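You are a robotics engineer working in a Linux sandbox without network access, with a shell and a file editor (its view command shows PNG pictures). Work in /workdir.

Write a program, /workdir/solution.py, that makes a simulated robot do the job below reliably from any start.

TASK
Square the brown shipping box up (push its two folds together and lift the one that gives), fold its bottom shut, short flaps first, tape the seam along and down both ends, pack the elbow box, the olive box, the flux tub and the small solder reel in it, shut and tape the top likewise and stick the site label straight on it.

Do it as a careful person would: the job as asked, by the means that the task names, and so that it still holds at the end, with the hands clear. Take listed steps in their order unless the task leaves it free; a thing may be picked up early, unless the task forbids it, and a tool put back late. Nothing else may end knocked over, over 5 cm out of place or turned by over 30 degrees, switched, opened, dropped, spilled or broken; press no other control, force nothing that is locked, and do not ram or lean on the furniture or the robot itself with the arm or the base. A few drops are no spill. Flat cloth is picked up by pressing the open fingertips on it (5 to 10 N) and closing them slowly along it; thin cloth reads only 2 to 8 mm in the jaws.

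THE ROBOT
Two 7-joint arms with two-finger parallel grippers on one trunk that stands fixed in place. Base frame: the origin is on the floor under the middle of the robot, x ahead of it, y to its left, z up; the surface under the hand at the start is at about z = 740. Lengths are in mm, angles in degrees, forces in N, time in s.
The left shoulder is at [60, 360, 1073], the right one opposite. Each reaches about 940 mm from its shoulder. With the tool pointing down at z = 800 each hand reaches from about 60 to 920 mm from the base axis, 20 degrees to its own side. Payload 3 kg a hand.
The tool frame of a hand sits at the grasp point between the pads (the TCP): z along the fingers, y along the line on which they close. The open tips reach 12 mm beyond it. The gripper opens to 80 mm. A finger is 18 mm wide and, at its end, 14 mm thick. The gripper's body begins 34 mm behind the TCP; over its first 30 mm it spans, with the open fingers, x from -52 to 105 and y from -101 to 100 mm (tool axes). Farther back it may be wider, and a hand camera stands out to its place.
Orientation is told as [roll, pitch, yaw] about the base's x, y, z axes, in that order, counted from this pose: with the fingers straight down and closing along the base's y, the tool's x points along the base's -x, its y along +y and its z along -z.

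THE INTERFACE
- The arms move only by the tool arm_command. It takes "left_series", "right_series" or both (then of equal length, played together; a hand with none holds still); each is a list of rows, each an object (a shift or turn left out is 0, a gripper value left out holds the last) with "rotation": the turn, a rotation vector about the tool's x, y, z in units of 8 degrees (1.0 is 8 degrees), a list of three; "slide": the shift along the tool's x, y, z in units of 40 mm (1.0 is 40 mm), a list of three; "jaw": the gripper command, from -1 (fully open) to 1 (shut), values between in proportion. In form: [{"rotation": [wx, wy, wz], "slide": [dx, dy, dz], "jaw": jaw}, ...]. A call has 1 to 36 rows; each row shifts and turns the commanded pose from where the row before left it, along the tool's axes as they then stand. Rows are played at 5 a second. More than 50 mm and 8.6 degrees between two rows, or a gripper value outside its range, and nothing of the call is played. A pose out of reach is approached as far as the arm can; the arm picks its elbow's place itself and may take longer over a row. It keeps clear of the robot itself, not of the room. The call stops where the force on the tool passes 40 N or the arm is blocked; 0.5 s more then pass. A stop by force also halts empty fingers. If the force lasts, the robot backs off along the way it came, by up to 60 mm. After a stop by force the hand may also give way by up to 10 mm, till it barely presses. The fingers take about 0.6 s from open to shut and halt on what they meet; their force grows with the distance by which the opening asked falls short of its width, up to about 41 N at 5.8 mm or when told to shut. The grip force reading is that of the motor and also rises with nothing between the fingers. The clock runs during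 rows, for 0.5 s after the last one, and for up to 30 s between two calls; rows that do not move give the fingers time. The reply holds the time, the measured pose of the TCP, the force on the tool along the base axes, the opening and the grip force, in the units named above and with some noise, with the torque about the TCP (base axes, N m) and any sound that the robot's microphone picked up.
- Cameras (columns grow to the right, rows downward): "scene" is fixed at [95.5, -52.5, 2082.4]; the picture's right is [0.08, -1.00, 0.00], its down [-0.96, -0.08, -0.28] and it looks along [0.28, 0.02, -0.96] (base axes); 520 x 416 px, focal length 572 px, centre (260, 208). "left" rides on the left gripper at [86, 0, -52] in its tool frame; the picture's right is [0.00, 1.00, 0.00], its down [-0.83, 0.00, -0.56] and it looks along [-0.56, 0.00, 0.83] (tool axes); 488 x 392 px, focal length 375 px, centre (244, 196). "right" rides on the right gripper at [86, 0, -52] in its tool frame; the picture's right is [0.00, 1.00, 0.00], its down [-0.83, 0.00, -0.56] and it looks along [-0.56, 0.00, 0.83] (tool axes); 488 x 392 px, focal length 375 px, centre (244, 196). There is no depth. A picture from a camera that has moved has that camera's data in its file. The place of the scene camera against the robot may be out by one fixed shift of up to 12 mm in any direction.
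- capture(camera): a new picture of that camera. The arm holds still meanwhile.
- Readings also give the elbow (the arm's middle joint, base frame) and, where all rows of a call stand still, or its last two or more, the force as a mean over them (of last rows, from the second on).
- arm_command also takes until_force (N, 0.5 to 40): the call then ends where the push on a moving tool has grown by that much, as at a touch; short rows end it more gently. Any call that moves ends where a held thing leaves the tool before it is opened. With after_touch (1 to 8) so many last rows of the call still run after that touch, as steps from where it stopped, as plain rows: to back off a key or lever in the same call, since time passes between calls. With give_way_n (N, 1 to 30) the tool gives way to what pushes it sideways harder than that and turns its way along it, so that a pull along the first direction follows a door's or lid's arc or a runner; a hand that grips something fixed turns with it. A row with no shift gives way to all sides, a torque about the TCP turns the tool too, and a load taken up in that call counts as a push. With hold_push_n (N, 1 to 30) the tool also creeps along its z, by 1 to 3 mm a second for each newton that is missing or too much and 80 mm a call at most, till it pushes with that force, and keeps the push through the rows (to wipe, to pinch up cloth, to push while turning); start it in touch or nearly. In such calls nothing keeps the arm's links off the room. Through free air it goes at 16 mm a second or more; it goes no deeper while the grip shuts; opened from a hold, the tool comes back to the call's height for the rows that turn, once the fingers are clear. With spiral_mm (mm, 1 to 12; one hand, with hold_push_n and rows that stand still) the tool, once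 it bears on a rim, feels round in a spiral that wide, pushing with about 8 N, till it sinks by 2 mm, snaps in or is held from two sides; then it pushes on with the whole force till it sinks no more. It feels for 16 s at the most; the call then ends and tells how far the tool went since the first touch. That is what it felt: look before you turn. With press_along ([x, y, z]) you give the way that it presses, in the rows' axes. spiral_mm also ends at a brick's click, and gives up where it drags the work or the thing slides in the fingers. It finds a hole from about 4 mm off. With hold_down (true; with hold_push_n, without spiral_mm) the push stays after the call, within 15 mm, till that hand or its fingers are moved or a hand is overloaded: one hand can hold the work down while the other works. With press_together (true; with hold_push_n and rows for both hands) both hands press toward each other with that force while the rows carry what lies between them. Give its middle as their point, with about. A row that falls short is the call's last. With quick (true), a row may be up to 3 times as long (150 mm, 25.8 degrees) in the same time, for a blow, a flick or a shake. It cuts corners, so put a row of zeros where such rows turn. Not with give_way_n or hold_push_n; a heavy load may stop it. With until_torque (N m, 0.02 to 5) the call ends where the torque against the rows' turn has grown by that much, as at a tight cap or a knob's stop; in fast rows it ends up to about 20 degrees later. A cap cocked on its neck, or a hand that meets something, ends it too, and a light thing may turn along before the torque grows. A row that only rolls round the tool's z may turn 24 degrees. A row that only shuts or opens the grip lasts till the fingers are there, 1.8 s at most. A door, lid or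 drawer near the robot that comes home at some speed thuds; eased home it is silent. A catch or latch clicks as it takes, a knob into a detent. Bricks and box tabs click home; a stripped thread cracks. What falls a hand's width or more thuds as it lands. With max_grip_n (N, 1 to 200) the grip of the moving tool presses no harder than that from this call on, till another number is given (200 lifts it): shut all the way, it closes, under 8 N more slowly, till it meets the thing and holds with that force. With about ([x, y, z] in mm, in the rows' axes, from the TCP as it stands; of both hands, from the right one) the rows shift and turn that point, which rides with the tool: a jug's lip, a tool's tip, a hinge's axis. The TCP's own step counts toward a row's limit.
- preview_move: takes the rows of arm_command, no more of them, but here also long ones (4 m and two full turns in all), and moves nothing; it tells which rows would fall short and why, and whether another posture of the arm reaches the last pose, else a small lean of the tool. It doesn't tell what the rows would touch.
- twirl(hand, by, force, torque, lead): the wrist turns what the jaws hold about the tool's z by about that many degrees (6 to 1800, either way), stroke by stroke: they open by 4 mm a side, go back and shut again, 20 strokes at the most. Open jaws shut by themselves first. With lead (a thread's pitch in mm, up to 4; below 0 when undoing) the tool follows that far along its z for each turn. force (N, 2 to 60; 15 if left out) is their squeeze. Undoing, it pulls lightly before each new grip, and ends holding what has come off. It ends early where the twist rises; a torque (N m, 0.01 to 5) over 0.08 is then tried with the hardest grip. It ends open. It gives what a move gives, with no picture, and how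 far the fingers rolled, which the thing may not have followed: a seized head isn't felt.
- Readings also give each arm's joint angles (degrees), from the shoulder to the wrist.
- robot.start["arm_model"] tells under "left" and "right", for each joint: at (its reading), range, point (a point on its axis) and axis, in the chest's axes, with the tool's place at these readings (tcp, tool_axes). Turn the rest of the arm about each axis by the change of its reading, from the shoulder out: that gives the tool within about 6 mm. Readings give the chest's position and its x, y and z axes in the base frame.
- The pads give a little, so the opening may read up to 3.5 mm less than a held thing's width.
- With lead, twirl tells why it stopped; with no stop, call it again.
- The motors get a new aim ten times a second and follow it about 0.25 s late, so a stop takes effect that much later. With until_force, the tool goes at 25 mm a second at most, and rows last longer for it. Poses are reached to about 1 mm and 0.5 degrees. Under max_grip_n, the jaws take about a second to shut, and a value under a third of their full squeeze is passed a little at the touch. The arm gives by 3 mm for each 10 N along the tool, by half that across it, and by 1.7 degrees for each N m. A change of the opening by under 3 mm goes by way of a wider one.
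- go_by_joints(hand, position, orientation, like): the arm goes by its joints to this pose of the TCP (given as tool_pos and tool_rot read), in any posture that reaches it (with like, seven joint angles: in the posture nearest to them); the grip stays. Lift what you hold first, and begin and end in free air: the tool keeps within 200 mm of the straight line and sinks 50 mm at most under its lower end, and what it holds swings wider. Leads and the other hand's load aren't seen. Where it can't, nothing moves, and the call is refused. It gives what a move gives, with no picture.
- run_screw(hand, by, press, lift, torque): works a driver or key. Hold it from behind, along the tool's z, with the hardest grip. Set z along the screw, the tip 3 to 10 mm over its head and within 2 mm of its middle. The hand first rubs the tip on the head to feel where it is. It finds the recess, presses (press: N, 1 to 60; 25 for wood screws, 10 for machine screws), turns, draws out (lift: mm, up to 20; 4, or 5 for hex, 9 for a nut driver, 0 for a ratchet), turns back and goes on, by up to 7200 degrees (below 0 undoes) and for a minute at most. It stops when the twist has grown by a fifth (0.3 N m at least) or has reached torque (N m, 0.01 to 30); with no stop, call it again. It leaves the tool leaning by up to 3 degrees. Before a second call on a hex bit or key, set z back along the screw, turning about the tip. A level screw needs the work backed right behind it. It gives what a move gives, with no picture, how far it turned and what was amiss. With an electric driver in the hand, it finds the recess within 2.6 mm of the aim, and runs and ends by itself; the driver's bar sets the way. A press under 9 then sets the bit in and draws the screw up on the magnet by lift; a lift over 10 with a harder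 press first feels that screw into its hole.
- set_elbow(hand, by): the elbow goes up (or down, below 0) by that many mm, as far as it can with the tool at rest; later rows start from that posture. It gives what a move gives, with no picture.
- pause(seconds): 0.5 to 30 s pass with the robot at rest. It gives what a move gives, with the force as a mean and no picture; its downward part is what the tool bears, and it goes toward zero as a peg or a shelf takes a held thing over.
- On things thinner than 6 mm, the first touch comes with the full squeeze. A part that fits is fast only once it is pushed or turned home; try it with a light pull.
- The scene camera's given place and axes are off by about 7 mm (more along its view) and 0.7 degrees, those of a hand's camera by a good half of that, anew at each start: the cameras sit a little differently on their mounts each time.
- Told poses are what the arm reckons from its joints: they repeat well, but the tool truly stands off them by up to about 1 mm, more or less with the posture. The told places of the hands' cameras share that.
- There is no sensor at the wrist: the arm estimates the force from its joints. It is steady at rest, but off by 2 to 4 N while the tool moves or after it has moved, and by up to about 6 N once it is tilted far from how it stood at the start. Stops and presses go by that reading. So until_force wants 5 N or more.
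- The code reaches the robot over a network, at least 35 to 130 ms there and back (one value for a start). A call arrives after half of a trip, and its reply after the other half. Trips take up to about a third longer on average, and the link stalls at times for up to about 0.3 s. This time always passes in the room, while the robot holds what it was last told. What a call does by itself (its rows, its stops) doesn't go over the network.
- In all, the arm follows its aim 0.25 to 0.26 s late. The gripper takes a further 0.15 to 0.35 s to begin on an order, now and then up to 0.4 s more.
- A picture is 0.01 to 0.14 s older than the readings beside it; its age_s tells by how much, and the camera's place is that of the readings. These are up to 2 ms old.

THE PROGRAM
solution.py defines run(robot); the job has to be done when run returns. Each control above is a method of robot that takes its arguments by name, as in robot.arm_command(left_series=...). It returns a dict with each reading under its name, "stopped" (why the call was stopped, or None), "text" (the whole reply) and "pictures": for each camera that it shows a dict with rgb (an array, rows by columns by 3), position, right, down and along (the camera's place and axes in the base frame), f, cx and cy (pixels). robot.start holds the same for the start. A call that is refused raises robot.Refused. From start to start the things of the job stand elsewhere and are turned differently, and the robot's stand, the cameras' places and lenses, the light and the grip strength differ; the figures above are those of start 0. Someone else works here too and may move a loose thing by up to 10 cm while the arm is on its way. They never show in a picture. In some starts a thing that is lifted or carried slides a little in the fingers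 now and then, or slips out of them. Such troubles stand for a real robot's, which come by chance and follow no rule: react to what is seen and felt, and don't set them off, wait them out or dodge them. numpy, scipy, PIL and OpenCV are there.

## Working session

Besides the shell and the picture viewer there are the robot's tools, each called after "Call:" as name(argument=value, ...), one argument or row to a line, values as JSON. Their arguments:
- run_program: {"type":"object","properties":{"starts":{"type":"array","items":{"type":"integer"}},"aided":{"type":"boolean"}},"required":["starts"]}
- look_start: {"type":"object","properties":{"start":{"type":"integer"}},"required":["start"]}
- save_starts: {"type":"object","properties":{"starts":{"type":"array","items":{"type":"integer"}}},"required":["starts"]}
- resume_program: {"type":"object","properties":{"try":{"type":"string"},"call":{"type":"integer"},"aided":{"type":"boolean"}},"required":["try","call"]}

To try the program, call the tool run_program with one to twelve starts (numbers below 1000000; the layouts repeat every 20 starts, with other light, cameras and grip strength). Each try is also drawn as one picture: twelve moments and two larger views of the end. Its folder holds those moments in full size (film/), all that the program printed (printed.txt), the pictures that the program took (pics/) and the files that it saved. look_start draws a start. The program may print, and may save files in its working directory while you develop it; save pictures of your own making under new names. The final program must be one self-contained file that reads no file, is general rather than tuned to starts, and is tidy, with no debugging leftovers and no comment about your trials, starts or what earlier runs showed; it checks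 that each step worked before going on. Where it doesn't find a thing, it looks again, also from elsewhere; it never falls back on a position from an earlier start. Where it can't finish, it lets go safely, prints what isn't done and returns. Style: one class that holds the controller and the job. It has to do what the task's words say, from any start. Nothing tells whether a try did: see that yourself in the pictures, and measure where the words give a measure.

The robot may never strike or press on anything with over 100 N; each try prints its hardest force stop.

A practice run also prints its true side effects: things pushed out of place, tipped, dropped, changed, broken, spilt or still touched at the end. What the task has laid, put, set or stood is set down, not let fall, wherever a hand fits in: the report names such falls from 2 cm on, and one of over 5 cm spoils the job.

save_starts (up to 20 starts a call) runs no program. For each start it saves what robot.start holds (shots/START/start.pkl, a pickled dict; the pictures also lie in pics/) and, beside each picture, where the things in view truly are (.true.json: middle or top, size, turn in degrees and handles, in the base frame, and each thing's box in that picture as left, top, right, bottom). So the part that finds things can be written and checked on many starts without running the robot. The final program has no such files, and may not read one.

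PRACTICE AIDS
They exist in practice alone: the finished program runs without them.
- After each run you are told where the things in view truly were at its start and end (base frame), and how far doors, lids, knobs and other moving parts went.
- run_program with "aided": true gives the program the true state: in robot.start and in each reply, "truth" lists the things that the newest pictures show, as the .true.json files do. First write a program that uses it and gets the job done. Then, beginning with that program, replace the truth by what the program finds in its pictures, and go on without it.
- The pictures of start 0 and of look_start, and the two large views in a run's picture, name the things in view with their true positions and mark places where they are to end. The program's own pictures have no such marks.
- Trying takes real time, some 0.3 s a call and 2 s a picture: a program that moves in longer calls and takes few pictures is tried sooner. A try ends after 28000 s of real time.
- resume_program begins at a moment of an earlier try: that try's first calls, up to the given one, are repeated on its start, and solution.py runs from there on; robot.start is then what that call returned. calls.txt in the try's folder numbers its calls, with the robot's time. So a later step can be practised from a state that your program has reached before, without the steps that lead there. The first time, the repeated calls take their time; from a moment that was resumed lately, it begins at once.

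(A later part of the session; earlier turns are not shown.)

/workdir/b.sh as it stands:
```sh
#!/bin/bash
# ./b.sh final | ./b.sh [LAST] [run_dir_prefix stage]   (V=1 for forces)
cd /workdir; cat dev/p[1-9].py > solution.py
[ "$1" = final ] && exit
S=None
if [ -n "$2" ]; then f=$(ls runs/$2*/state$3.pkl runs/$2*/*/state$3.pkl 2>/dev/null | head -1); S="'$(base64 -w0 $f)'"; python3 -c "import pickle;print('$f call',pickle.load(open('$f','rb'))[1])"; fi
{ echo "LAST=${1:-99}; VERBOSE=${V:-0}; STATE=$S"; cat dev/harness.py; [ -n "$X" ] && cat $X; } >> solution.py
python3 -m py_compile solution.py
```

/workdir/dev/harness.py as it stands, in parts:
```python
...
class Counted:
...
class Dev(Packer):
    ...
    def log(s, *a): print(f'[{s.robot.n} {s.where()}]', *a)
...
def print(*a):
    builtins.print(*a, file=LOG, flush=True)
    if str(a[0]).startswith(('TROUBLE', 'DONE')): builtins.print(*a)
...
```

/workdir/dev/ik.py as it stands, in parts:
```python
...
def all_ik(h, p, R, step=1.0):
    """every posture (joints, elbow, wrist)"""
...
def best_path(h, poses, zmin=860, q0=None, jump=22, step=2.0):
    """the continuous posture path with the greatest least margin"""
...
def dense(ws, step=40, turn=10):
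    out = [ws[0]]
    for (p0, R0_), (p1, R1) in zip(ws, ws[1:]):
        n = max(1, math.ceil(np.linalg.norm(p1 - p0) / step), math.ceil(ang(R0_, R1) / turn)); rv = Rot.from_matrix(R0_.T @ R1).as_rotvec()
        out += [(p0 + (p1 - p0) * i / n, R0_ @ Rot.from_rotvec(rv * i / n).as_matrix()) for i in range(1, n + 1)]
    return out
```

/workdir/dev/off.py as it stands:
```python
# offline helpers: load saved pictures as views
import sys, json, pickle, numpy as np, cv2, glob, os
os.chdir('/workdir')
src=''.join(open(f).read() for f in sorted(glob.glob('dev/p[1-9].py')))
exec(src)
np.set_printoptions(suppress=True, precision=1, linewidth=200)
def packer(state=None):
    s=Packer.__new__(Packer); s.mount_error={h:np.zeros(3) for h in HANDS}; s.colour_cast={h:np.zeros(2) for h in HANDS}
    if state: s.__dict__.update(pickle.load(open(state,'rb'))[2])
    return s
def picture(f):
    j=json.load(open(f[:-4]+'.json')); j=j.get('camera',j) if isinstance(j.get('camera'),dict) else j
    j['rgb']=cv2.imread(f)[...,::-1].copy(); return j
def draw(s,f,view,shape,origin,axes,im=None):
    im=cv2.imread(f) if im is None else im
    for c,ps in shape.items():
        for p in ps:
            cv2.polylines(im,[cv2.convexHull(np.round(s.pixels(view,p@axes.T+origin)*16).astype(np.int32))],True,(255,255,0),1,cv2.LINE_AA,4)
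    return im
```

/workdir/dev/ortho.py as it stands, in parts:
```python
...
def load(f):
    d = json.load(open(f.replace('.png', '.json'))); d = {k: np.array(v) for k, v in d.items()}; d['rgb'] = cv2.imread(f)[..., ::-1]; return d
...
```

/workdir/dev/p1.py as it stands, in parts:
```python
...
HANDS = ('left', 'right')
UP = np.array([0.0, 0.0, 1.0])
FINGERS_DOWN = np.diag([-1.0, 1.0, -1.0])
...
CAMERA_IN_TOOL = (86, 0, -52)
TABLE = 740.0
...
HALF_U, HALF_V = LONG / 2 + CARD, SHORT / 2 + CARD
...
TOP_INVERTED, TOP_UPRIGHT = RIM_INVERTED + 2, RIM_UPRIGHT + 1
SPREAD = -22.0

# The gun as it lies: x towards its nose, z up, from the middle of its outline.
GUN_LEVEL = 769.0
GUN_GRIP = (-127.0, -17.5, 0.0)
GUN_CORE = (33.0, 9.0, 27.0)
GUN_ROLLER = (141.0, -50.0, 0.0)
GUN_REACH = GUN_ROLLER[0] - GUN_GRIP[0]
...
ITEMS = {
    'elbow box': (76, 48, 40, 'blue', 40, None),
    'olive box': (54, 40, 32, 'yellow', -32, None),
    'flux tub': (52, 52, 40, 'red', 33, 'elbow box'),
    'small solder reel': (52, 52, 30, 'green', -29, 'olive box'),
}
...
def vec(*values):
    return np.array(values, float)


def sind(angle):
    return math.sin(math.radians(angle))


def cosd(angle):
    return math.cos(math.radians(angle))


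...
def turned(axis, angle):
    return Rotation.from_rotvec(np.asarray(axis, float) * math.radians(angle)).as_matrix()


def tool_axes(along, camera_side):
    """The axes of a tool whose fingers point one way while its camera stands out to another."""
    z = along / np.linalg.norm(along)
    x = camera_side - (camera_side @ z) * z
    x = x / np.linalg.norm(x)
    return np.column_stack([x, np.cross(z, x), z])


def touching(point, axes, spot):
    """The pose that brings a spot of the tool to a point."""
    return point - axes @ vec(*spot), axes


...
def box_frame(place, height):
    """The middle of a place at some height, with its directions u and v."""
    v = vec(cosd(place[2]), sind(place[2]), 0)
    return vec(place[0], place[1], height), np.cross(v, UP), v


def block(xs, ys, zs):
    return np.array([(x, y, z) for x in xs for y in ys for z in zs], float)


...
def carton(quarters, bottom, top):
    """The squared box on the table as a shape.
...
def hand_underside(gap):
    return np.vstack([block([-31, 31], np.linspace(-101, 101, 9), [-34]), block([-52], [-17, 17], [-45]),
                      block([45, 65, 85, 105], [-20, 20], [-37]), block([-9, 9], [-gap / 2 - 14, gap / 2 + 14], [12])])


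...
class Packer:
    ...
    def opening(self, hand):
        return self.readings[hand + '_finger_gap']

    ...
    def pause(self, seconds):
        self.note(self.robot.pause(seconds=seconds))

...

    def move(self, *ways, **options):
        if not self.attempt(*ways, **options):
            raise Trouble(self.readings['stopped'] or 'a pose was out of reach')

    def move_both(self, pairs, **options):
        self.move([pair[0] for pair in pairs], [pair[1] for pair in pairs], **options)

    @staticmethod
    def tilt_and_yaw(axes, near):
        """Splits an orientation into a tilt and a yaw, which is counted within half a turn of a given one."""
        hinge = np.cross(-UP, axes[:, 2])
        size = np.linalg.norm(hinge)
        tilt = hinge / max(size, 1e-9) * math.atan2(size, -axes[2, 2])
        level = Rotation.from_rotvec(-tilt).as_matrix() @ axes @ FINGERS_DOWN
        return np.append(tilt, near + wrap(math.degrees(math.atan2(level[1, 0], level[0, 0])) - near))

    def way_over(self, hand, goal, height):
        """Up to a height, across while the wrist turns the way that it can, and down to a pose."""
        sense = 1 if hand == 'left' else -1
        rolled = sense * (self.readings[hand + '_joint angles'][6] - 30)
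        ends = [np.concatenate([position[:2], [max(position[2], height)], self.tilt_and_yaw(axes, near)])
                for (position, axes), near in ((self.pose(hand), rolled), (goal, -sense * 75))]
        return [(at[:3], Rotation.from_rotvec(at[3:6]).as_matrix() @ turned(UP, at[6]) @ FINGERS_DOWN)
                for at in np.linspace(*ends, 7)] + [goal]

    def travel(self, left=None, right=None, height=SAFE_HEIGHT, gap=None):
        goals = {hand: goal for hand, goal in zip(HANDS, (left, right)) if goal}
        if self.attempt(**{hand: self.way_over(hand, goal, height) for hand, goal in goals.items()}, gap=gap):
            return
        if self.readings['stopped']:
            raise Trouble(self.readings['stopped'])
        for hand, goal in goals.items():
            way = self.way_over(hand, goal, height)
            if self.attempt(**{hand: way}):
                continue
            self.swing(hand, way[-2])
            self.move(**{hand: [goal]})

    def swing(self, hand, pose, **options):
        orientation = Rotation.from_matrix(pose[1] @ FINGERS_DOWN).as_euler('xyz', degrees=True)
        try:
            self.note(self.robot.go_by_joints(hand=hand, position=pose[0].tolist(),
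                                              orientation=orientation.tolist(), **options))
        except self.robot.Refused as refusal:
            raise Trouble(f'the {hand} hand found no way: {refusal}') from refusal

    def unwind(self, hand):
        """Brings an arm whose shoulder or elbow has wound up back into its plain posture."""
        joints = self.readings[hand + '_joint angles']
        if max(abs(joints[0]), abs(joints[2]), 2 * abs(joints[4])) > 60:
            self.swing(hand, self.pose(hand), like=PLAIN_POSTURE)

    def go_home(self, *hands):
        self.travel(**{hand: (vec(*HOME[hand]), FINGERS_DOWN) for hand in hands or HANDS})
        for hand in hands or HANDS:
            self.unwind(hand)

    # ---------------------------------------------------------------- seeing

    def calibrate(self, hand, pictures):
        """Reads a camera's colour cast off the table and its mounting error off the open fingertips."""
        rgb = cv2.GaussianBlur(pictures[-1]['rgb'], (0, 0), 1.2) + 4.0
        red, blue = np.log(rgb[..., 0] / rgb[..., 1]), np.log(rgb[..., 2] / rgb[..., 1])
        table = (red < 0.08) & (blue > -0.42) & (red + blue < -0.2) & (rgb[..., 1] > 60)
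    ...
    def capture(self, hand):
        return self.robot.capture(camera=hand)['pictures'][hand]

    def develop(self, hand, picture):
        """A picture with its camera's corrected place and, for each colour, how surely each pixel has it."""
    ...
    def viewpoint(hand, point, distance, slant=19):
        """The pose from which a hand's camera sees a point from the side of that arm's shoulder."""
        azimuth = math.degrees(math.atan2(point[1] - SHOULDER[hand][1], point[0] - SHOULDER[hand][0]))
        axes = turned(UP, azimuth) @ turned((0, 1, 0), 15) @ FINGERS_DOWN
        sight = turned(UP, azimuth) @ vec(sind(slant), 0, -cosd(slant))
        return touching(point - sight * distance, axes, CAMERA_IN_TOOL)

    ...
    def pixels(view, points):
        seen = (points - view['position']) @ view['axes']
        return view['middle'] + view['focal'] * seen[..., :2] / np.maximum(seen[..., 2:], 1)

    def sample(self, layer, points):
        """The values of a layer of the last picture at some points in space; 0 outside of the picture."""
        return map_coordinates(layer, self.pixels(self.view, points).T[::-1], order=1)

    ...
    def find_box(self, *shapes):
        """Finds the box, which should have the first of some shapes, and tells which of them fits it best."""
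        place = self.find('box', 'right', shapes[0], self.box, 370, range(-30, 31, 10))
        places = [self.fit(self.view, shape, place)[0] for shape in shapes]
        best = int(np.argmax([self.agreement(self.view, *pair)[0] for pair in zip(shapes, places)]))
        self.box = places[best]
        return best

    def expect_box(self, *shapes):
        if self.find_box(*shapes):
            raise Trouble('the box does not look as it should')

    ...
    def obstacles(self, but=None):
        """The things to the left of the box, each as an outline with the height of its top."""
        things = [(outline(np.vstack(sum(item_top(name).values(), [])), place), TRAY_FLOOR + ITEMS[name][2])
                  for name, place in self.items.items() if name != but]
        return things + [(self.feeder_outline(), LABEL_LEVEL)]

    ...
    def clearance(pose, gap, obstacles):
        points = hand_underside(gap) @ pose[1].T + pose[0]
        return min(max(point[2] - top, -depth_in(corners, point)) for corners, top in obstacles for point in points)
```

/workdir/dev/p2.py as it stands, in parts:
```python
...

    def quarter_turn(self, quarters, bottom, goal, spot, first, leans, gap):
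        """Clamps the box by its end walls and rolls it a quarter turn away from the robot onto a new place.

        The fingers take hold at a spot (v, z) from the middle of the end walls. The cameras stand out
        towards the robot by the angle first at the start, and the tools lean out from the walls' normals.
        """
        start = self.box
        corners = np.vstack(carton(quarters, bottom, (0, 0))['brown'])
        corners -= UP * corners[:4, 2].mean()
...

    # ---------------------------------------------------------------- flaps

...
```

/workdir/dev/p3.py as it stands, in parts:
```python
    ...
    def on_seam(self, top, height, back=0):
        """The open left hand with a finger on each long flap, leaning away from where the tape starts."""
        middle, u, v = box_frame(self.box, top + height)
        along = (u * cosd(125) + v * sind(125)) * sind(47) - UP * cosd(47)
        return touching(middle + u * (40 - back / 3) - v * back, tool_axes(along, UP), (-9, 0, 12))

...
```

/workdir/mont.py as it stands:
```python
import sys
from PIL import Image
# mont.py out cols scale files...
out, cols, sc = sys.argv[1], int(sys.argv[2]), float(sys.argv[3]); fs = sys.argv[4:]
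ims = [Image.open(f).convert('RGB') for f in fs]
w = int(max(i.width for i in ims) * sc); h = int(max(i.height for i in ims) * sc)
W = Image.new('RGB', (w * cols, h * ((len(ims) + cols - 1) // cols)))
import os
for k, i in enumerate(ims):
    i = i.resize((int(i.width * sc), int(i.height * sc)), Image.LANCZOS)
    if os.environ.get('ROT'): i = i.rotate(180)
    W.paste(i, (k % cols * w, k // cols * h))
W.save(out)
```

View /workdir/v/a.png

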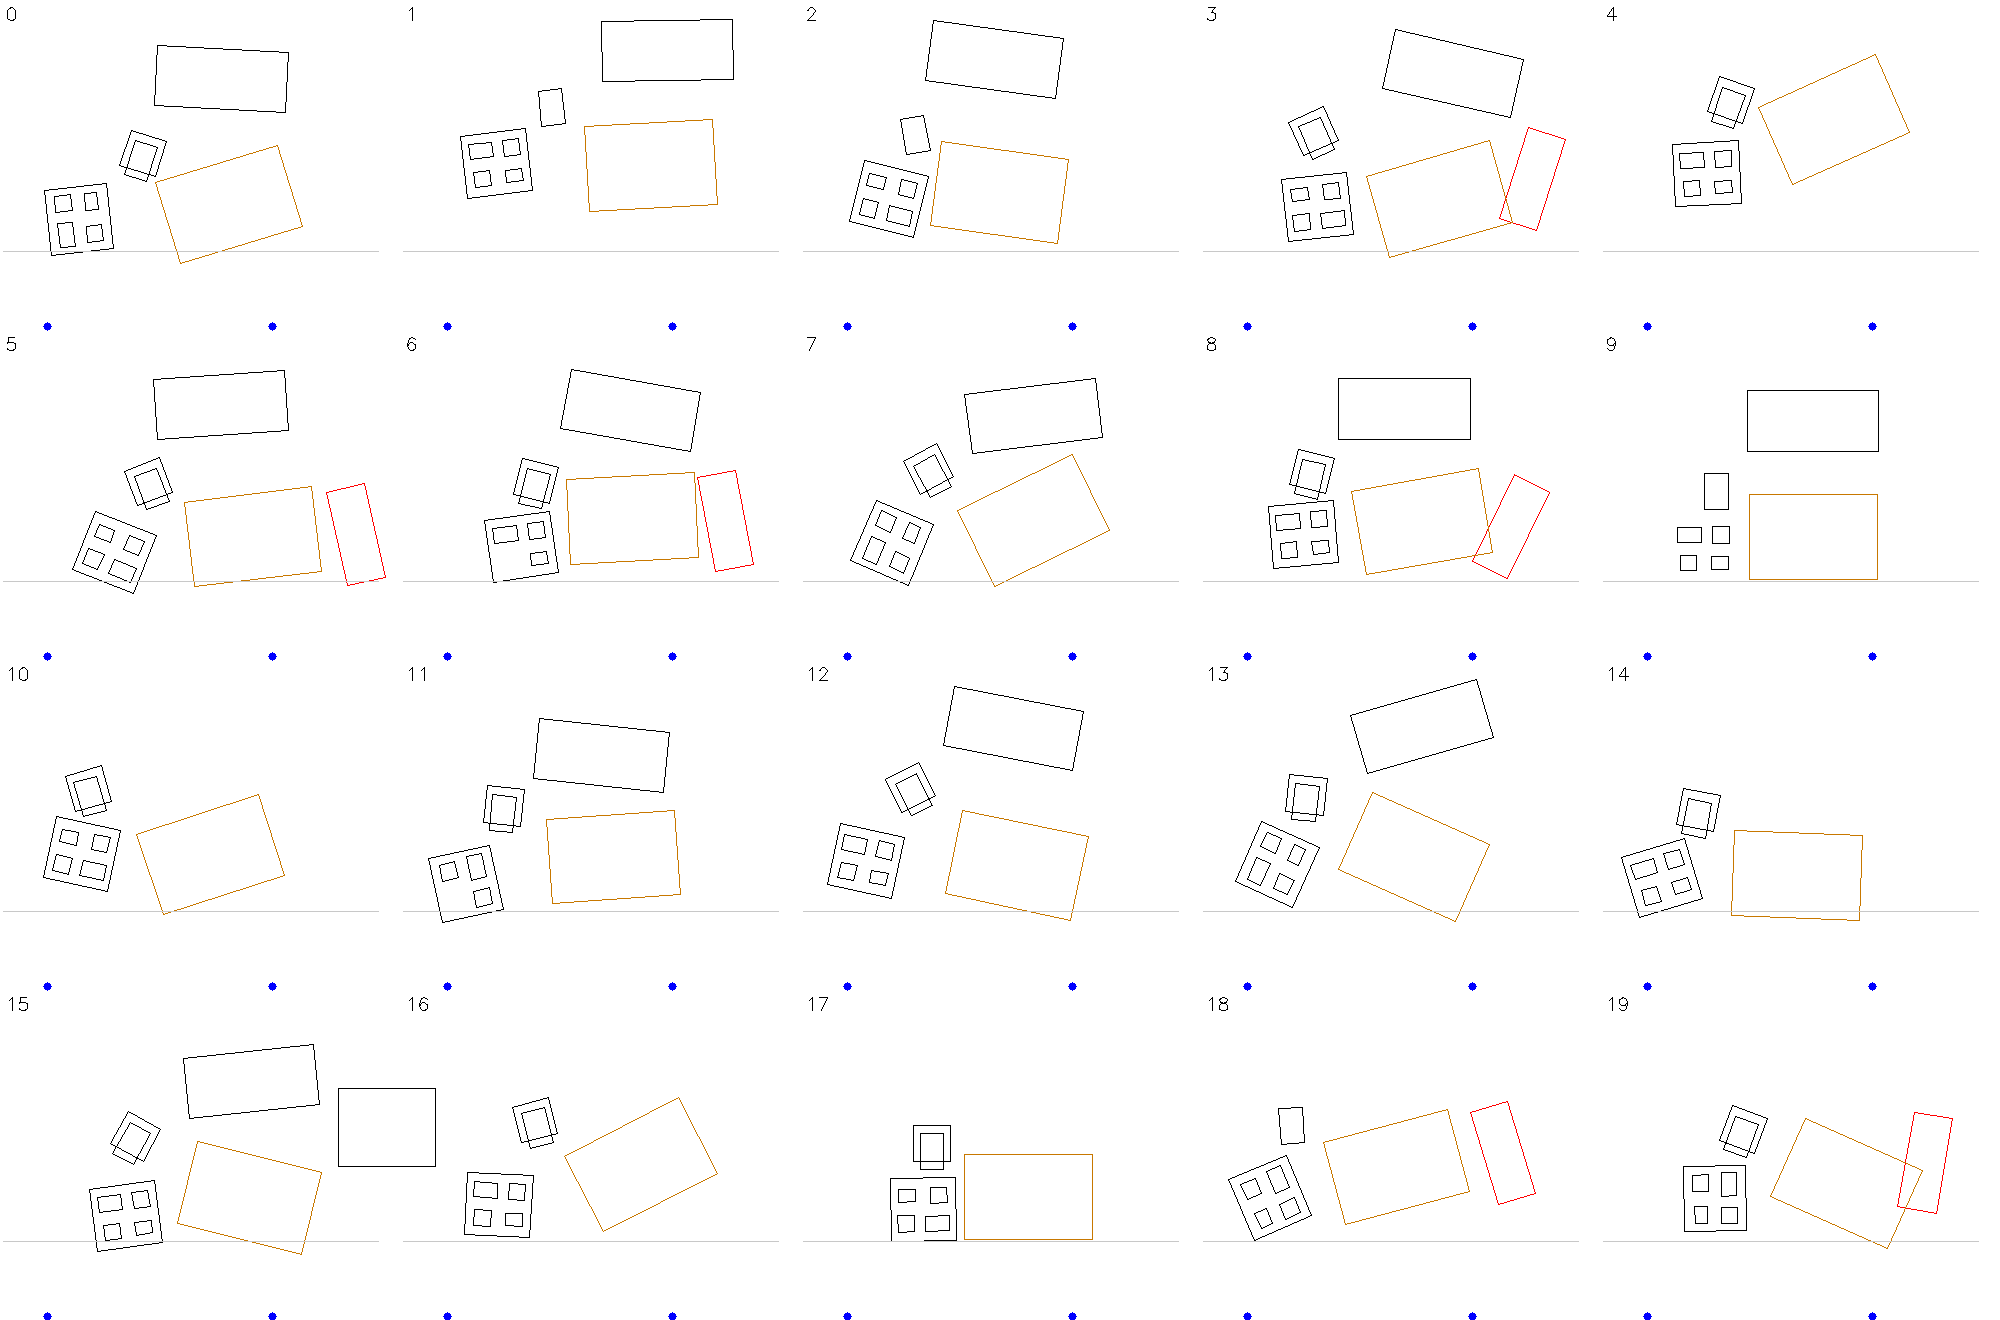

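```bash
cd /workdir && python3 - <<'E'
import re
p=open('dev/p2.py').read()
a=p.index("    def quarter_turn"); b=p.index("    # ---------------------------------------------------------------- flaps")
new='''    @staticmethod
    def on_end_walls(quarters, place, angle, lift, half):
        """Both hands at the end walls of the box, which is rolled on by an angle from so many quarter turns."""
        bottom, spot, first, leans, _ = TURNS[quarters]
        corners = np.vstack(carton(quarters, bottom, (0, 0))['brown'])
        corners -= UP * corners[:4, 2].mean()
        roll = turned((0, 1, 0), angle)
        middle, u, v = box_frame(place, TABLE + lift - (corners @ roll.T)[:, 2].min())
        across, _, high = roll @ vec(spot[0], 0, spot[1])
        camera_side = UP * cosd(first - angle) - v * sind(first - angle)
        lean = np.interp(angle, (0, 90), leans)
        return [touching(middle + v * across + UP * high - side * u * half,
                         tool_axes(side * u * cosd(lean) - camera_side * sind(lean), camera_side), (9, 0, 12))
                for side in (1, -1)]

    def quarter_turn(self, quarters, goal):
        """Clamps the box by its end walls and rolls it a quarter turn away from the robot onto a new place."""
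        start, (bottom, *_, gap) = self.box, TURNS[quarters]

        def clamp(angle, lift, half):
            place = start + (goal - start) * np.clip((angle - 15) / 65, 0, 1)
            return self.on_end_walls(quarters, place, angle, lift, half)

        tight = HALF_U - 9
        self.travel(*clamp(0, 130, 150), gap=gap)
        self.move_both([clamp(0, 0, 150)], step=30)
        self.move_both([clamp(0, 0, HALF_U + 5)], step=10)
        self.move_both([clamp(0, 0, tight)], step=3, pressing=True)
        self.move_both([clamp(0, 20, tight)] + [clamp(angle, 20, tight) for angle in range(5, 91, 5)],
                       step=20, pressing=True)
        self.move_both([clamp(90, -1, tight)], step=5, pressing=True)
        self.pause(2)
        self.move_both([clamp(90, -1, HALF_U + 4)], step=3, pressing=True)
        self.move_both([clamp(90, 0, 140), clamp(90, 130, 160)], step=25)
        self.box = goal
        self.go_home()
        self.expect_box(carton(quarters + 1, bottom, (0, 0)), carton(quarters, bottom, (0, 0)))

    def turn_bottom_up(self):
        self.quarter_turn(1, self.work_place)

    def turn_on_its_side(self):
        self.find_box(carton(2, (90, 90), (0, 0)))
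        self.quarter_turn(2, self.lying_place)

    def turn_upright(self):
        self.quarter_turn(3, self.work_place)

'''
open('dev/p2.py','w').write(p[:a]+new+p[b:])
p=open('dev/p1.py').read()
p=p.replace("SPREAD = -22.0\n","""SPREAD = -22.0
# For each quarter turn of the box: its bottom flaps, the spot (v, z) of the end walls that the fingers hold, the
# angle by which the cameras first stand out towards the robot, the tools' first and last lean, and their opening.
TURNS = {1: ((0, 0), (-10, 52), 60, (28, 28), 50),
         2: ((90, 90), (-52, 15), 60, (28, 28), 50),
         3: ((90, 90), (-38, 60), 90, (10, 28), 36)}
""")
p=p.replace("block([-52], [-17, 17], [-45])","block([-52], [-17, 17], [-45, -62, -80])")
open('dev/p1.py','w').write(p)
E
cat > dev/lay.py <<'E'
exec(open('/workdir/dev/off.py').read())
A=vec; Rot=Rotation
exec(open('/workdir/dev/ik.py').read())
def layout(i):
    s=packer(); th={}
    for c in ['scene','left','right']:
        for t in json.load(open(f'shots/{i}/pics/000_{c}.true.json'))['things']: th[t['name']]=t
    t=th['brown shipping box inside'];a=np.radians(t['yaw']);e=np.array([np.cos(a),np.sin(a)]);f=np.array([-e[1],e[0]])
    s.box=vec(*(np.array(t['top'][:2])+f*45+e*85),t['yaw']+90)
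    s.label=vec(*th['site label']['centre'][:2],th['site label']['yaw']+90)
    s.items={n:vec(*th[n]['centre'][:2],th[n]['yaw']) for n in ITEMS if n in th}
    s.th=th
    return s
E
cat > dev/k17.py <<'E'
exec(open('/workdir/dev/lay.py').read())
for i in range(20):
    s=layout(i); x=520 if i in (1,4) else 490
    print(i,s.label.round(),[[round(min(s.clearance(s.on_end_walls(q,(x,y,0),a,0,h)[0],50,s.obstacles()) for h in (115,128,hh))) for y in (-160,-180,-200,-230,-260)] for q,a,hh in ((3,90,140),(1,90,140),(2,0,150))])
s=layout(0)
def show(q): return q[:7].round().astype(int).tolist(),q[7:10].round().astype(int).tolist()
for y in (-160,-180,-200,-220,-240):
    s.box=vec(490,y,-4); out=[]
    for top in (929,846):
        o=all_ik('left',*s.on_seam(top,-8)); o=o[o[:,9]>1000]
        out.append((show(o[o[:,13].argmax()]),round(o[:,13].max())) if len(o) else None)
    print(y,out)
E
python3 dev/k17.py
```

```text
0 [590.  61. -18.] [[-10, -10, -10, 1, 15], [9, 9, 9, 17, 46], [65, 65, 65, 68, 78]]
1 [762.  26.   6.] [[22, 24, 26, 29, 37], [50, 52, 55, 57, 59], [87, 87, 91, 105, 125]]
2 [675. 143.  10.] [[35, 55, 67, 83, 105], [35, 55, 75, 95, 115], [83, 87, 92, 122, 147]]
3 [663. 139.  24.] [[24, 36, 43, 55, 82], [25, 44, 63, 87, 95], [13, 18, 38, 68, 83]]
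4 [760. 102. -19.] [[25, 37, 41, 71, 101], [42, 56, 73, 85, 102], [61, 68, 86, 89, 95]]
5 [597.  27.  21.] [[-10, -10, -10, -10, -5], [9, 9, 9, 9, 23], [23, 30, 47, 77, 82]]
6 [598.  82. -14.] [[-10, -10, -2, 8, 37], [9, 9, 14, 43, 54], [21, 21, 32, 62, 81]]
7 [638.  89.  28.] [[3, 3, 13, 38, 52], [9, 9, 12, 40, 66], [87, 87, 91, 102, 127]]
8 [628. 160. -14.] [[23, 42, 61, 90, 119], [46, 54, 65, 95, 117], [47, 67, 83, 91, 100]]
9 [589. 140.   0.] [[6, 10, 30, 60, 90], [40, 41, 46, 60, 90], [55, 73, 79, 85, 100]]
10 [669. 223.  16.] [[75, 95, 115, 145, 172], [93, 98, 114, 144, 174], [87, 92, 112, 142, 172]]
11 [614. 183.  -6.] [[38, 57, 77, 107, 137], [54, 59, 79, 109, 139], [99, 107, 118, 138, 161]]
12 [675. 148.  27.] [[29, 49, 69, 98, 116], [41, 57, 75, 103, 127], [119, 138, 158, 175, 192]]
13 [649. 174.  -6.] [[36, 54, 73, 102, 132], [54, 61, 78, 106, 135], [95, 110, 125, 150, 177]]
14 [599. 202. -11.] [[56, 76, 95, 125, 154], [59, 79, 98, 128, 157], [93, 106, 121, 145, 172]]
15 [615.  90. -29.] [[-10, -2, 3, 25, 51], [9, 9, 16, 42, 58], [13, 22, 35, 57, 79]]
16 [664.  73.  15.] [[3, 3, 3, 31, 58], [9, 9, 9, 31, 61], [69, 79, 83, 87, 114]]
17 [589.  90.   0.] [[-10, -9, -2, 10, 40], [9, 11, 31, 41, 54], [16, 17, 30, 57, 83]]
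18 [671. 218.   4.] [[82, 99, 116, 144, 172], [93, 108, 124, 150, 177], [102, 122, 141, 171, 200]]
19 [635.  61. -20.] [[-2, -5, -2, 6, 30], [9, 9, 9, 30, 52], [25, 44, 64, 79, 87]]
-160 [(([66, 40, -4, 86, -49, 68, -61], [173, 121, 1264]), 59), (([63, 47, 0, 85, -53, 65, -55], [191, 103, 1226]), 52)]
-180 [(([65, 43, -2, 80, -49, 71, -62], [177, 110, 1248]), 56), (([65, 51, -2, 79, -51, 67, -57], [188, 92, 1209]), 48)]
-200 [(([67, 47, -3, 74, -47, 73, -64], [175, 97, 1230]), 52), (([66, 54, -2, 72, -49, 69, -59], [187, 83, 1190]), 45)]
-220 [(([66, 51, 0, 66, -49, 77, -65], [182, 88, 1207]), 48), (([66, 59, -1, 65, -49, 72, -61], [187, 74, 1167]), 40)]
-240 [(([68, 56, -3, 57, -45, 79, -68], [178, 75, 1180]), 43), (([68, 64, -3, 55, -46, 75, -64], [184, 65, 1138]), 35)]
```

```bash
cd /workdir && sed -i 's/3: ((90, 90), (-38, 60), 90, (10, 28), 36)}/3: ((90, 90), (-40, 60), 90, (10, 39), 36)}/' dev/p1.py && grep -A22 "== 6" runs/070_start6/log.txt | cut -c1-200 | grep -v " F " ; cat > dev/k18.py <<'E'
exec(open('/workdir/dev/lay.py').read())
s=packer()
def show(q): return '%s E%s'%(q[:7].round().astype(int).tolist(),q[7:10].round().astype(int).tolist())
for q,a,b in ((1,(490,-240,0),(490,-160,0)),(2,(490,-160,-4),(490,-240,0)),(3,(490,-240,0),(490,-160,0)),(3,(490,-130,0),(490,-160,0))):
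    a,b=vec(*a),vec(*b)
    for k,h in enumerate(HANDS):
        P=[s.on_end_walls(q,a,0,130,150)[k],s.on_end_walls(q,a,0,0,150)[k]]+[s.on_end_walls(q,a+(b-a)*np.clip((g-15)/65,0,1),g,20,115)[k] for g in range(0,91,10)]+[s.on_end_walls(q,b,90,0,140)[k]]
        m,qs=best_path(h,dense(P),zmin=820)
        print(q,a,h,round(m),*( [show(qs[0]),'..',show(qs[5]),'..',show(qs[-1])] if qs is not None else []))
        o=all_ik(h,*P[0]); o=o[o[:,9]>1000]; o=o[np.abs(o[:,0])<100]
        if q==3 and a[1]<-200:
            for r in o[np.argsort(o[:,6])][::max(1,len(o)//9)]: print('      ',show(r),round(r[13]))
E
python3 dev/k18.py
```

```text
== 6 turn it on its side (call 113)
[115] found box [ 488.  -161.5   -3.8] true [489.0, -163.0, 921.0] -94.0 bbf=90 bw=88 fbf=90 ftf=1 lbf=90 lw=92 rbf=90 rw=92
[116 travel:277] LIMIT right [ 30.2 -36.2 -52.6 166.7  72.6  50.  -21.1]
[127] found box [ 488.4 -240.9   -0.7] true [535.0, -242.0, 829.0] -91.0 bbf=90 fbf=90 ftf=1 lbf=90 lw=92 rw=92
== 7 turn it upright (call 127)
[128 travel:277] LIMIT left [138.4 -99.2 -94.4 144.4   2.5 -22.6 -13. ]
[129 quarter_turn:641] LIMIT left [ 145.1  -98.6 -121.4  127.8  -69.3  -26.3   45.1]
[136 quarter_turn:649] STOP stopped in row 2 (left hand): the force on the tool passed its limit at 42 N (the readings are from after the  [549.6 -14.8 837.3] [ 551.1 -310.8  829.6]
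TROUBLE turn it upright stopped in row 2 (left hand): the force on the tool passed its limit at 42 N (the readings are from after the stop); the commanded pose is now the measured one ['turn_upright:6Traceback (most recent call last):
  File "/workdir/dev/k18.py", line 8, in <module>
    m,qs=best_path(h,dense(P),zmin=820)
                     ~~~~~^^^
  File "<string>", line 47, in dense
NameError: name 'ang' is not defined. Did you mean: 'any'?
```

```bash
cd /workdir && echo "def ang(a,b): return math.degrees(Rotation.from_matrix(a.T@b).magnitude())" >> dev/ik.py && python3 dev/k18.py
```

```text
1 [ 490. -240.    0.] left 13 [57, 6, -15, 134, 144, 42, -39] E[139, 277, 1379] .. [-8, 36, 49, 128, 149, 41, -73] E[296, 330, 1297] .. [11, 30, 13, 117, 78, 61, 71] E[282, 299, 1305]
1 [ 490. -240.    0.] right 27 [78, 8, -112, 147, 79, 90, -29] E[138, -360, 1390] .. [-49, 16, 19, 146, 78, 74, -43] E[189, -466, 1354] .. [39, 47, -59, 117, 77, 113, 51] E[307, -252, 1257]
2 [ 490. -160.   -4.] left 25 [-64, 32, 100, 144, 133, 26, -59] E[200, 463, 1349] .. [-33, 34, 64, 141, 136, 40, -71] E[274, 409, 1314] .. [11, 33, 24, 116, 82, 50, 71] E[286, 282, 1295]
2 [ 490. -160.   -4.] right 8 [-6, -23, -16, 166, 84, 69, -25] E[7, -378, 1395] .. [-106, 37, 82, 162, 80, 40, -47] E[83, -576, 1317] .. [39, 64, -73, 117, 79, 130, 39] E[340, -238, 1189]
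3 [ 490. -240.    0.] left 30 [-42, 57, 85, 132, 121, 25, -97] E[314, 479, 1240] .. [-25, 55, 61, 128, 118, 42, -99] E[345, 412, 1223] .. [-2, 35, 34, 120, 78, 27, 43] E[300, 320, 1291]
       [-41, 95, 87, 120, 163, -1, -169] E[352, 503, 1042] 1
       [-41, 90, 89, 122, 146, 1, -146] E[352, 507, 1073] 9
       [-42, 81, 89, 127, 130, 7, -123] E[347, 508, 1123] 18
       [-42, 61, 86, 132, 121, 22, -100] E[321, 487, 1223] 38
       [-32, 23, 70, 137, 125, 51, -77] E[228, 374, 1352] 37
       [98, 16, -63, 141, 137, 76, -58] E[115, 228, 1366] 27
       [-61, -51, 98, 144, 156, 95, -35] E[10, 100, 1265] 8
       [-41, 94, 81, 145, -12, -24, 3] E[351, 504, 1036] 5
       [-39, 87, 75, 143, -33, -27, 26] E[357, 496, 1070] 6
3 [ 490. -240.    0.] right 30 [39, 40, -81, 138, 83, 137, -69] E[275, -289, 1308] .. [26, 49, -60, 135, 86, 132, -81] E[329, -308, 1250] .. [39, 36, -51, 128, 81, 81, 25] E[278, -264, 1297]
       [41, 50, -85, 138, 87, 146, -70] E[300, -259, 1270] 33
       [42, 78, -91, 139, 106, 171, -65] E[343, -213, 1142] 8
       [-51, 8, 14, 140, 66, 103, -60] E[153, -442, 1375] 34
       [-98, 15, 63, 141, 60, 93, -56] E[115, -490, 1367] 33
       [43, 87, -92, 142, 125, 179, -52] E[347, -206, 1091] 0
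       [63, -42, -98, 144, 44, 73, -43] E[33, -594, 1299] 30
       [60, -57, -96, 145, 31, 64, -33] E[-4, -636, 1236] 29
       [58, -70, -96, 146, 19, 59, -23] E[-27, -658, 1173] 28
       [57, -81, -97, 147, 6, 57, -13] E[-42, -668, 1112] 18
       [56, -92, -98, 147, -6, 57, -3] E[-50, -667, 1051] 7
3 [ 490. -130.    0.] left 29 [-64, 68, 92, 145, 100, 17, -85] E[261, 587, 1196] .. [-49, 62, 69, 139, 101, 34, -95] E[310, 532, 1195] .. [-2, 35, 34, 120, 78, 27, 43] E[300, 320, 1291]
3 [ 490. -130.    0.] right 24 [66, 46, -92, 150, 101, 138, -61] E[228, -185, 1292] .. [41, 40, -58, 145, 97, 122, -77] E[283, -258, 1289] .. [39, 36, -51, 128, 81, 81, 25] E[278, -264, 1297]
```

```bash
cd /workdir && ls runs/070_start19/pics/*left.png; python3 mont.py /tmp/m.png 3 0.9 $(ls runs/070_start19/pics/*left.png)
```

```text
runs/070_start19/pics/000_left.png
runs/070_start19/pics/002_left.png
runs/070_start19/pics/006_left.png
runs/070_start19/pics/009_left.png
runs/070_start19/pics/013_left.png
runs/070_start19/pics/016_left.png
```

View /tmp/m.png

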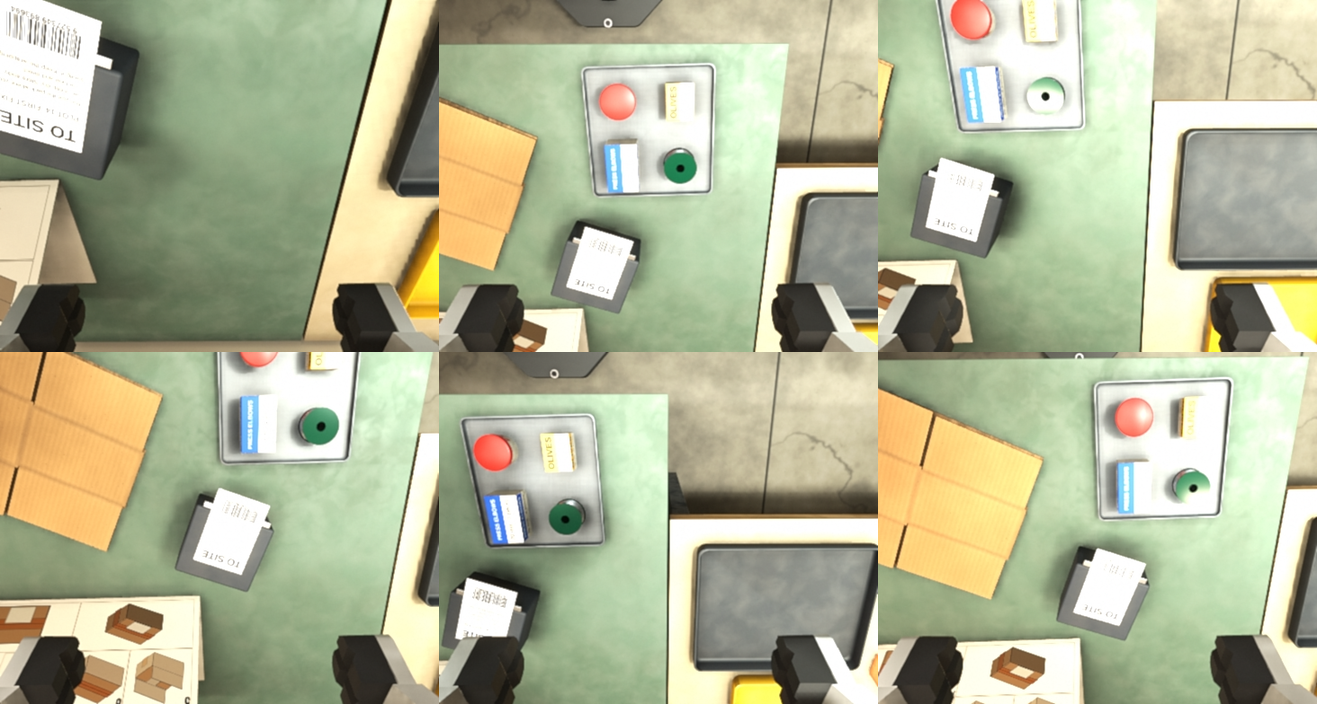

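```bash
cd /workdir && cat > dev/v20.py <<'E'
exec(open('/workdir/dev/lay.py').read())
import re
for d in sorted(glob.glob('runs/069_start*')+glob.glob('runs/070_start19')+glob.glob('runs/070_start6')):
    i=int(d.split('start')[1]); s=layout(i%20)
    fs=sorted(glob.glob(d+'/pics/*left.png'))[:6]; P=[picture(f) for f in fs]
    for k in range(1,len(P)):
        if P[k]['position'][2]<1200: continue
        s.calibrate('left',P[:k+1]); V=s.develop('left',P[k])
        rgb=cv2.GaussianBlur(P[k]['rgb'],(0,0),0.8).astype(np.float32)+4
        red=np.log(rgb[...,0]/rgb[...,1])-s.colour_cast['left'][0]; blue=np.log(rgb[...,2]/rgb[...,1])-s.colour_cast['left'][1]; val=rgb.max(2)/np.percentile(rgb.max(2),99.5)
        s.view=V; out=''
        def st(pts):
            px=s.pixels(V,pts)
            if px.min()<0 or px[:,1].max()>390 or px[:,0].max()>486: return '-'.ljust(16)
            return '%5.2f %5.2f %4.2f'%tuple(np.median(s.sample(L,pts)) for L in (red,blue,val))
        if 'olive box' not in s.items: continue
        for n,w,z in (('olive box',10,776),('elbow box',12,784)):
          if n in s.items:
            pl=s.items[n]; a=[st(block(np.linspace(-20,20,9),np.linspace(-4,4,3)+y,[z])@turned(UP,pl[2]).T+vec(*pl[:2],0)) for y in (w,-w)]
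            out+=' | '+' / '.join(a)
        c=np.mean(list(s.items.values()),0)
        print(i,k,s.colour_cast['left'].round(2).tolist(),out,'| tray',st(block([-5,0,5],[-5,0,5],[744])+vec(*c[:2],0)))
E
python3 dev/v20.py
```

```text
0 1 [-0.05, 0.04]  |  0.05 -0.46 0.88 /  0.05 -0.04 1.00 | -0.25  0.10 0.96 /  0.05 -0.04 1.00 | tray -0.02  0.00 0.95
0 2 [-0.05, 0.02]  |  0.06 -0.49 0.84 /  0.04 -0.02 1.00 | -                / -                | tray -0.02  0.01 0.86
1 1 [-0.11, 0.02]  |  0.03 -0.75 0.86 /  0.01 -0.02 1.00 | -0.36  0.31 0.95 /  0.01 -0.02 1.00 | tray -0.02  0.02 0.75
1 2 [-0.12, 0.02]  |  0.04 -0.76 0.86 /  0.03 -0.02 1.00 | -0.28  0.21 0.95 /  0.04 -0.02 1.00 | tray -0.02  0.02 0.79
1 3 [-0.11, 0.01]  |  0.02 -0.70 0.82 / -0.02  0.00 0.98 | -0.24  0.21 0.97 / -0.02  0.00 0.99 | tray -0.03  0.03 0.75
14 1 [-0.04, 0.11]  |  0.05 -0.60 0.83 /  0.01 -0.07 1.01 | -0.21  0.12 0.99 /  0.01 -0.07 1.00 | tray -0.02 -0.02 0.89
14 2 [-0.04, 0.1]  |  0.05 -0.62 0.90 / -                | -0.17  0.01 0.98 /  0.02 -0.10 1.00 | tray -0.03  0.00 0.93
14 3 [-0.03, 0.08]  | -                / -                | -                / -                | tray -0.04  0.02 0.84
14 4 [-0.05, 0.11]  |  0.05 -0.63 0.88 /  0.03 -0.11 1.00 | -0.17  0.03 0.98 /  0.02 -0.10 1.00 | tray -0.02 -0.01 0.90
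17 1 [0.06, -0.05]  |  0.01 -0.61 0.84 / -0.05  0.04 0.99 | -0.32  0.39 0.90 / -0.05  0.05 0.99 | tray -0.01  0.01 0.72
17 2 [0.07, -0.05]  |  0.00 -0.61 0.88 / -0.05  0.05 0.99 | -                / -                | tray -0.01  0.01 0.67
18 1 [0.08, -0.04]  | -0.06 -0.30 0.89 / -0.08  0.04 1.00 | -0.25  0.17 0.97 / -0.08  0.04 1.00 | tray -0.04  0.00 0.91
18 2 [0.08, -0.04]  | -                / -                | -0.26  0.23 0.93 / -0.07  0.02 0.97 | tray -0.04  0.01 0.81
18 3 [0.09, -0.07]  | -                / -                | -0.31  0.32 0.93 / -0.07  0.04 0.98 | tray -0.05  0.03 0.84
18 4 [0.08, -0.04]  | -0.03 -0.37 0.91 / -0.06  0.02 0.97 | -0.27  0.20 0.92 / -0.06  0.02 0.98 | tray -0.03  0.00 0.83
18 5 [0.09, -0.06]  | -0.04 -0.40 0.92 / -0.07  0.04 0.98 | -0.29  0.23 0.94 / -0.08  0.04 0.99 | tray -0.05  0.03 0.84
3 1 [0.03, -0.03]  |  0.02 -0.42 0.85 / -0.02  0.02 0.98 | -0.22  0.22 1.00 / -0.01  0.02 0.98 | tray -0.02  0.00 0.78
3 2 [0.03, -0.04]  |  0.02 -0.42 0.87 / -0.02  0.03 0.97 | -0.20  0.24 1.00 / -0.02  0.02 0.97 | tray -0.01  0.01 0.77
4 1 [0.06, 0.01]  | -0.03 -0.47 0.87 / -0.04 -0.03 1.00 | -0.29  0.17 0.94 / -0.06 -0.03 0.99 | tray -0.03 -0.00 0.79
4 2 [0.06, 0.0]  | -0.02 -0.42 0.88 / -0.04 -0.03 1.00 | -0.21  0.12 0.95 / -0.05 -0.01 0.99 | tray -0.02 -0.00 0.84
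6 1 [0.04, 0.03]  | -0.01 -0.54 0.90 / -0.04 -0.03 1.00 | -0.20  0.05 0.97 / -0.04 -0.03 0.99 | tray -0.02  0.01 0.86
6 2 [0.04, 0.02]  |  0.01 -0.69 0.89 / -                | -0.22  0.13 0.96 / -0.03 -0.02 0.99 | tray -0.02  0.02 0.76
19 1 [0.01, -0.03]  | -0.01 -0.16 0.99 / -0.01  0.03 1.00 | -0.18  0.08 0.99 / -0.01  0.03 1.00 | tray -0.02  0.01 1.00
19 2 [0.01, -0.05]  | -0.01 -0.19 1.00 / -0.01  0.05 1.00 | -0.15  0.07 0.99 / -0.01  0.05 1.00 | tray -0.01  0.05 1.00
19 3 [0.02, -0.05]  | -                / -                | -0.21  0.12 0.99 / -0.02  0.05 1.00 | tray -0.02  0.05 1.00
19 4 [0.01, -0.03]  |  0.00 -0.26 0.97 / -0.01  0.03 1.00 | -0.22  0.26 0.98 / -0.01  0.03 1.00 | tray -0.02 -0.01 0.91
19 5 [0.02, -0.04]  | -0.02 -0.14 1.00 / -0.02  0.04 1.00 | -0.16  0.06 0.99 / -0.02  0.04 1.00 | tray -0.02  0.04 1.00
6 1 [0.04, 0.03]  | -0.02 -0.55 0.89 / -0.04 -0.03 1.00 | -0.22  0.09 0.97 / -0.04 -0.03 0.99 | tray -0.02  0.01 0.85
6 2 [0.04, 0.02]  |  0.02 -0.69 0.88 / -                | -0.24  0.14 0.97 / -0.03 -0.02 0.99 | tray -0.02  0.02 0.75
```

```bash
cd /workdir && cat > dev/x.py <<'E'
def run(robot):
    s=Dev(Counted(robot)); s.calibrate('left',[robot.start['pictures']['left']])
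    axes = turned((0, 1, 0), 15) @ FINGERS_DOWN
    s.travel(touching(vec(330,150,1270),axes,CAMERA_IN_TOOL),gap=80); s.capture('left')
    c=np.mean([s.truth[n]['centre'] for n in ITEMS if n in s.truth],0); c[2]=780
    o=vec(*s.truth['olive box']['centre'])
    for t,d,sl in ((c,330,6),(c,250,6),(o,200,6),(o,160,19)):
        s.travel(left=s.viewpoint('left',t,d,sl),height=950); s.capture('left')
    for az in (0,-90):
        ax=turned(UP,az)@FINGERS_DOWN
        s.travel(left=touching(c-turned(UP,az)@vec(sind(34),0,-cosd(34))*260,ax,CAMERA_IN_TOOL),height=950); s.capture('left')
    print('DONE')
E
X=dev/x.py ./b.sh
```

```text
(no output)
```

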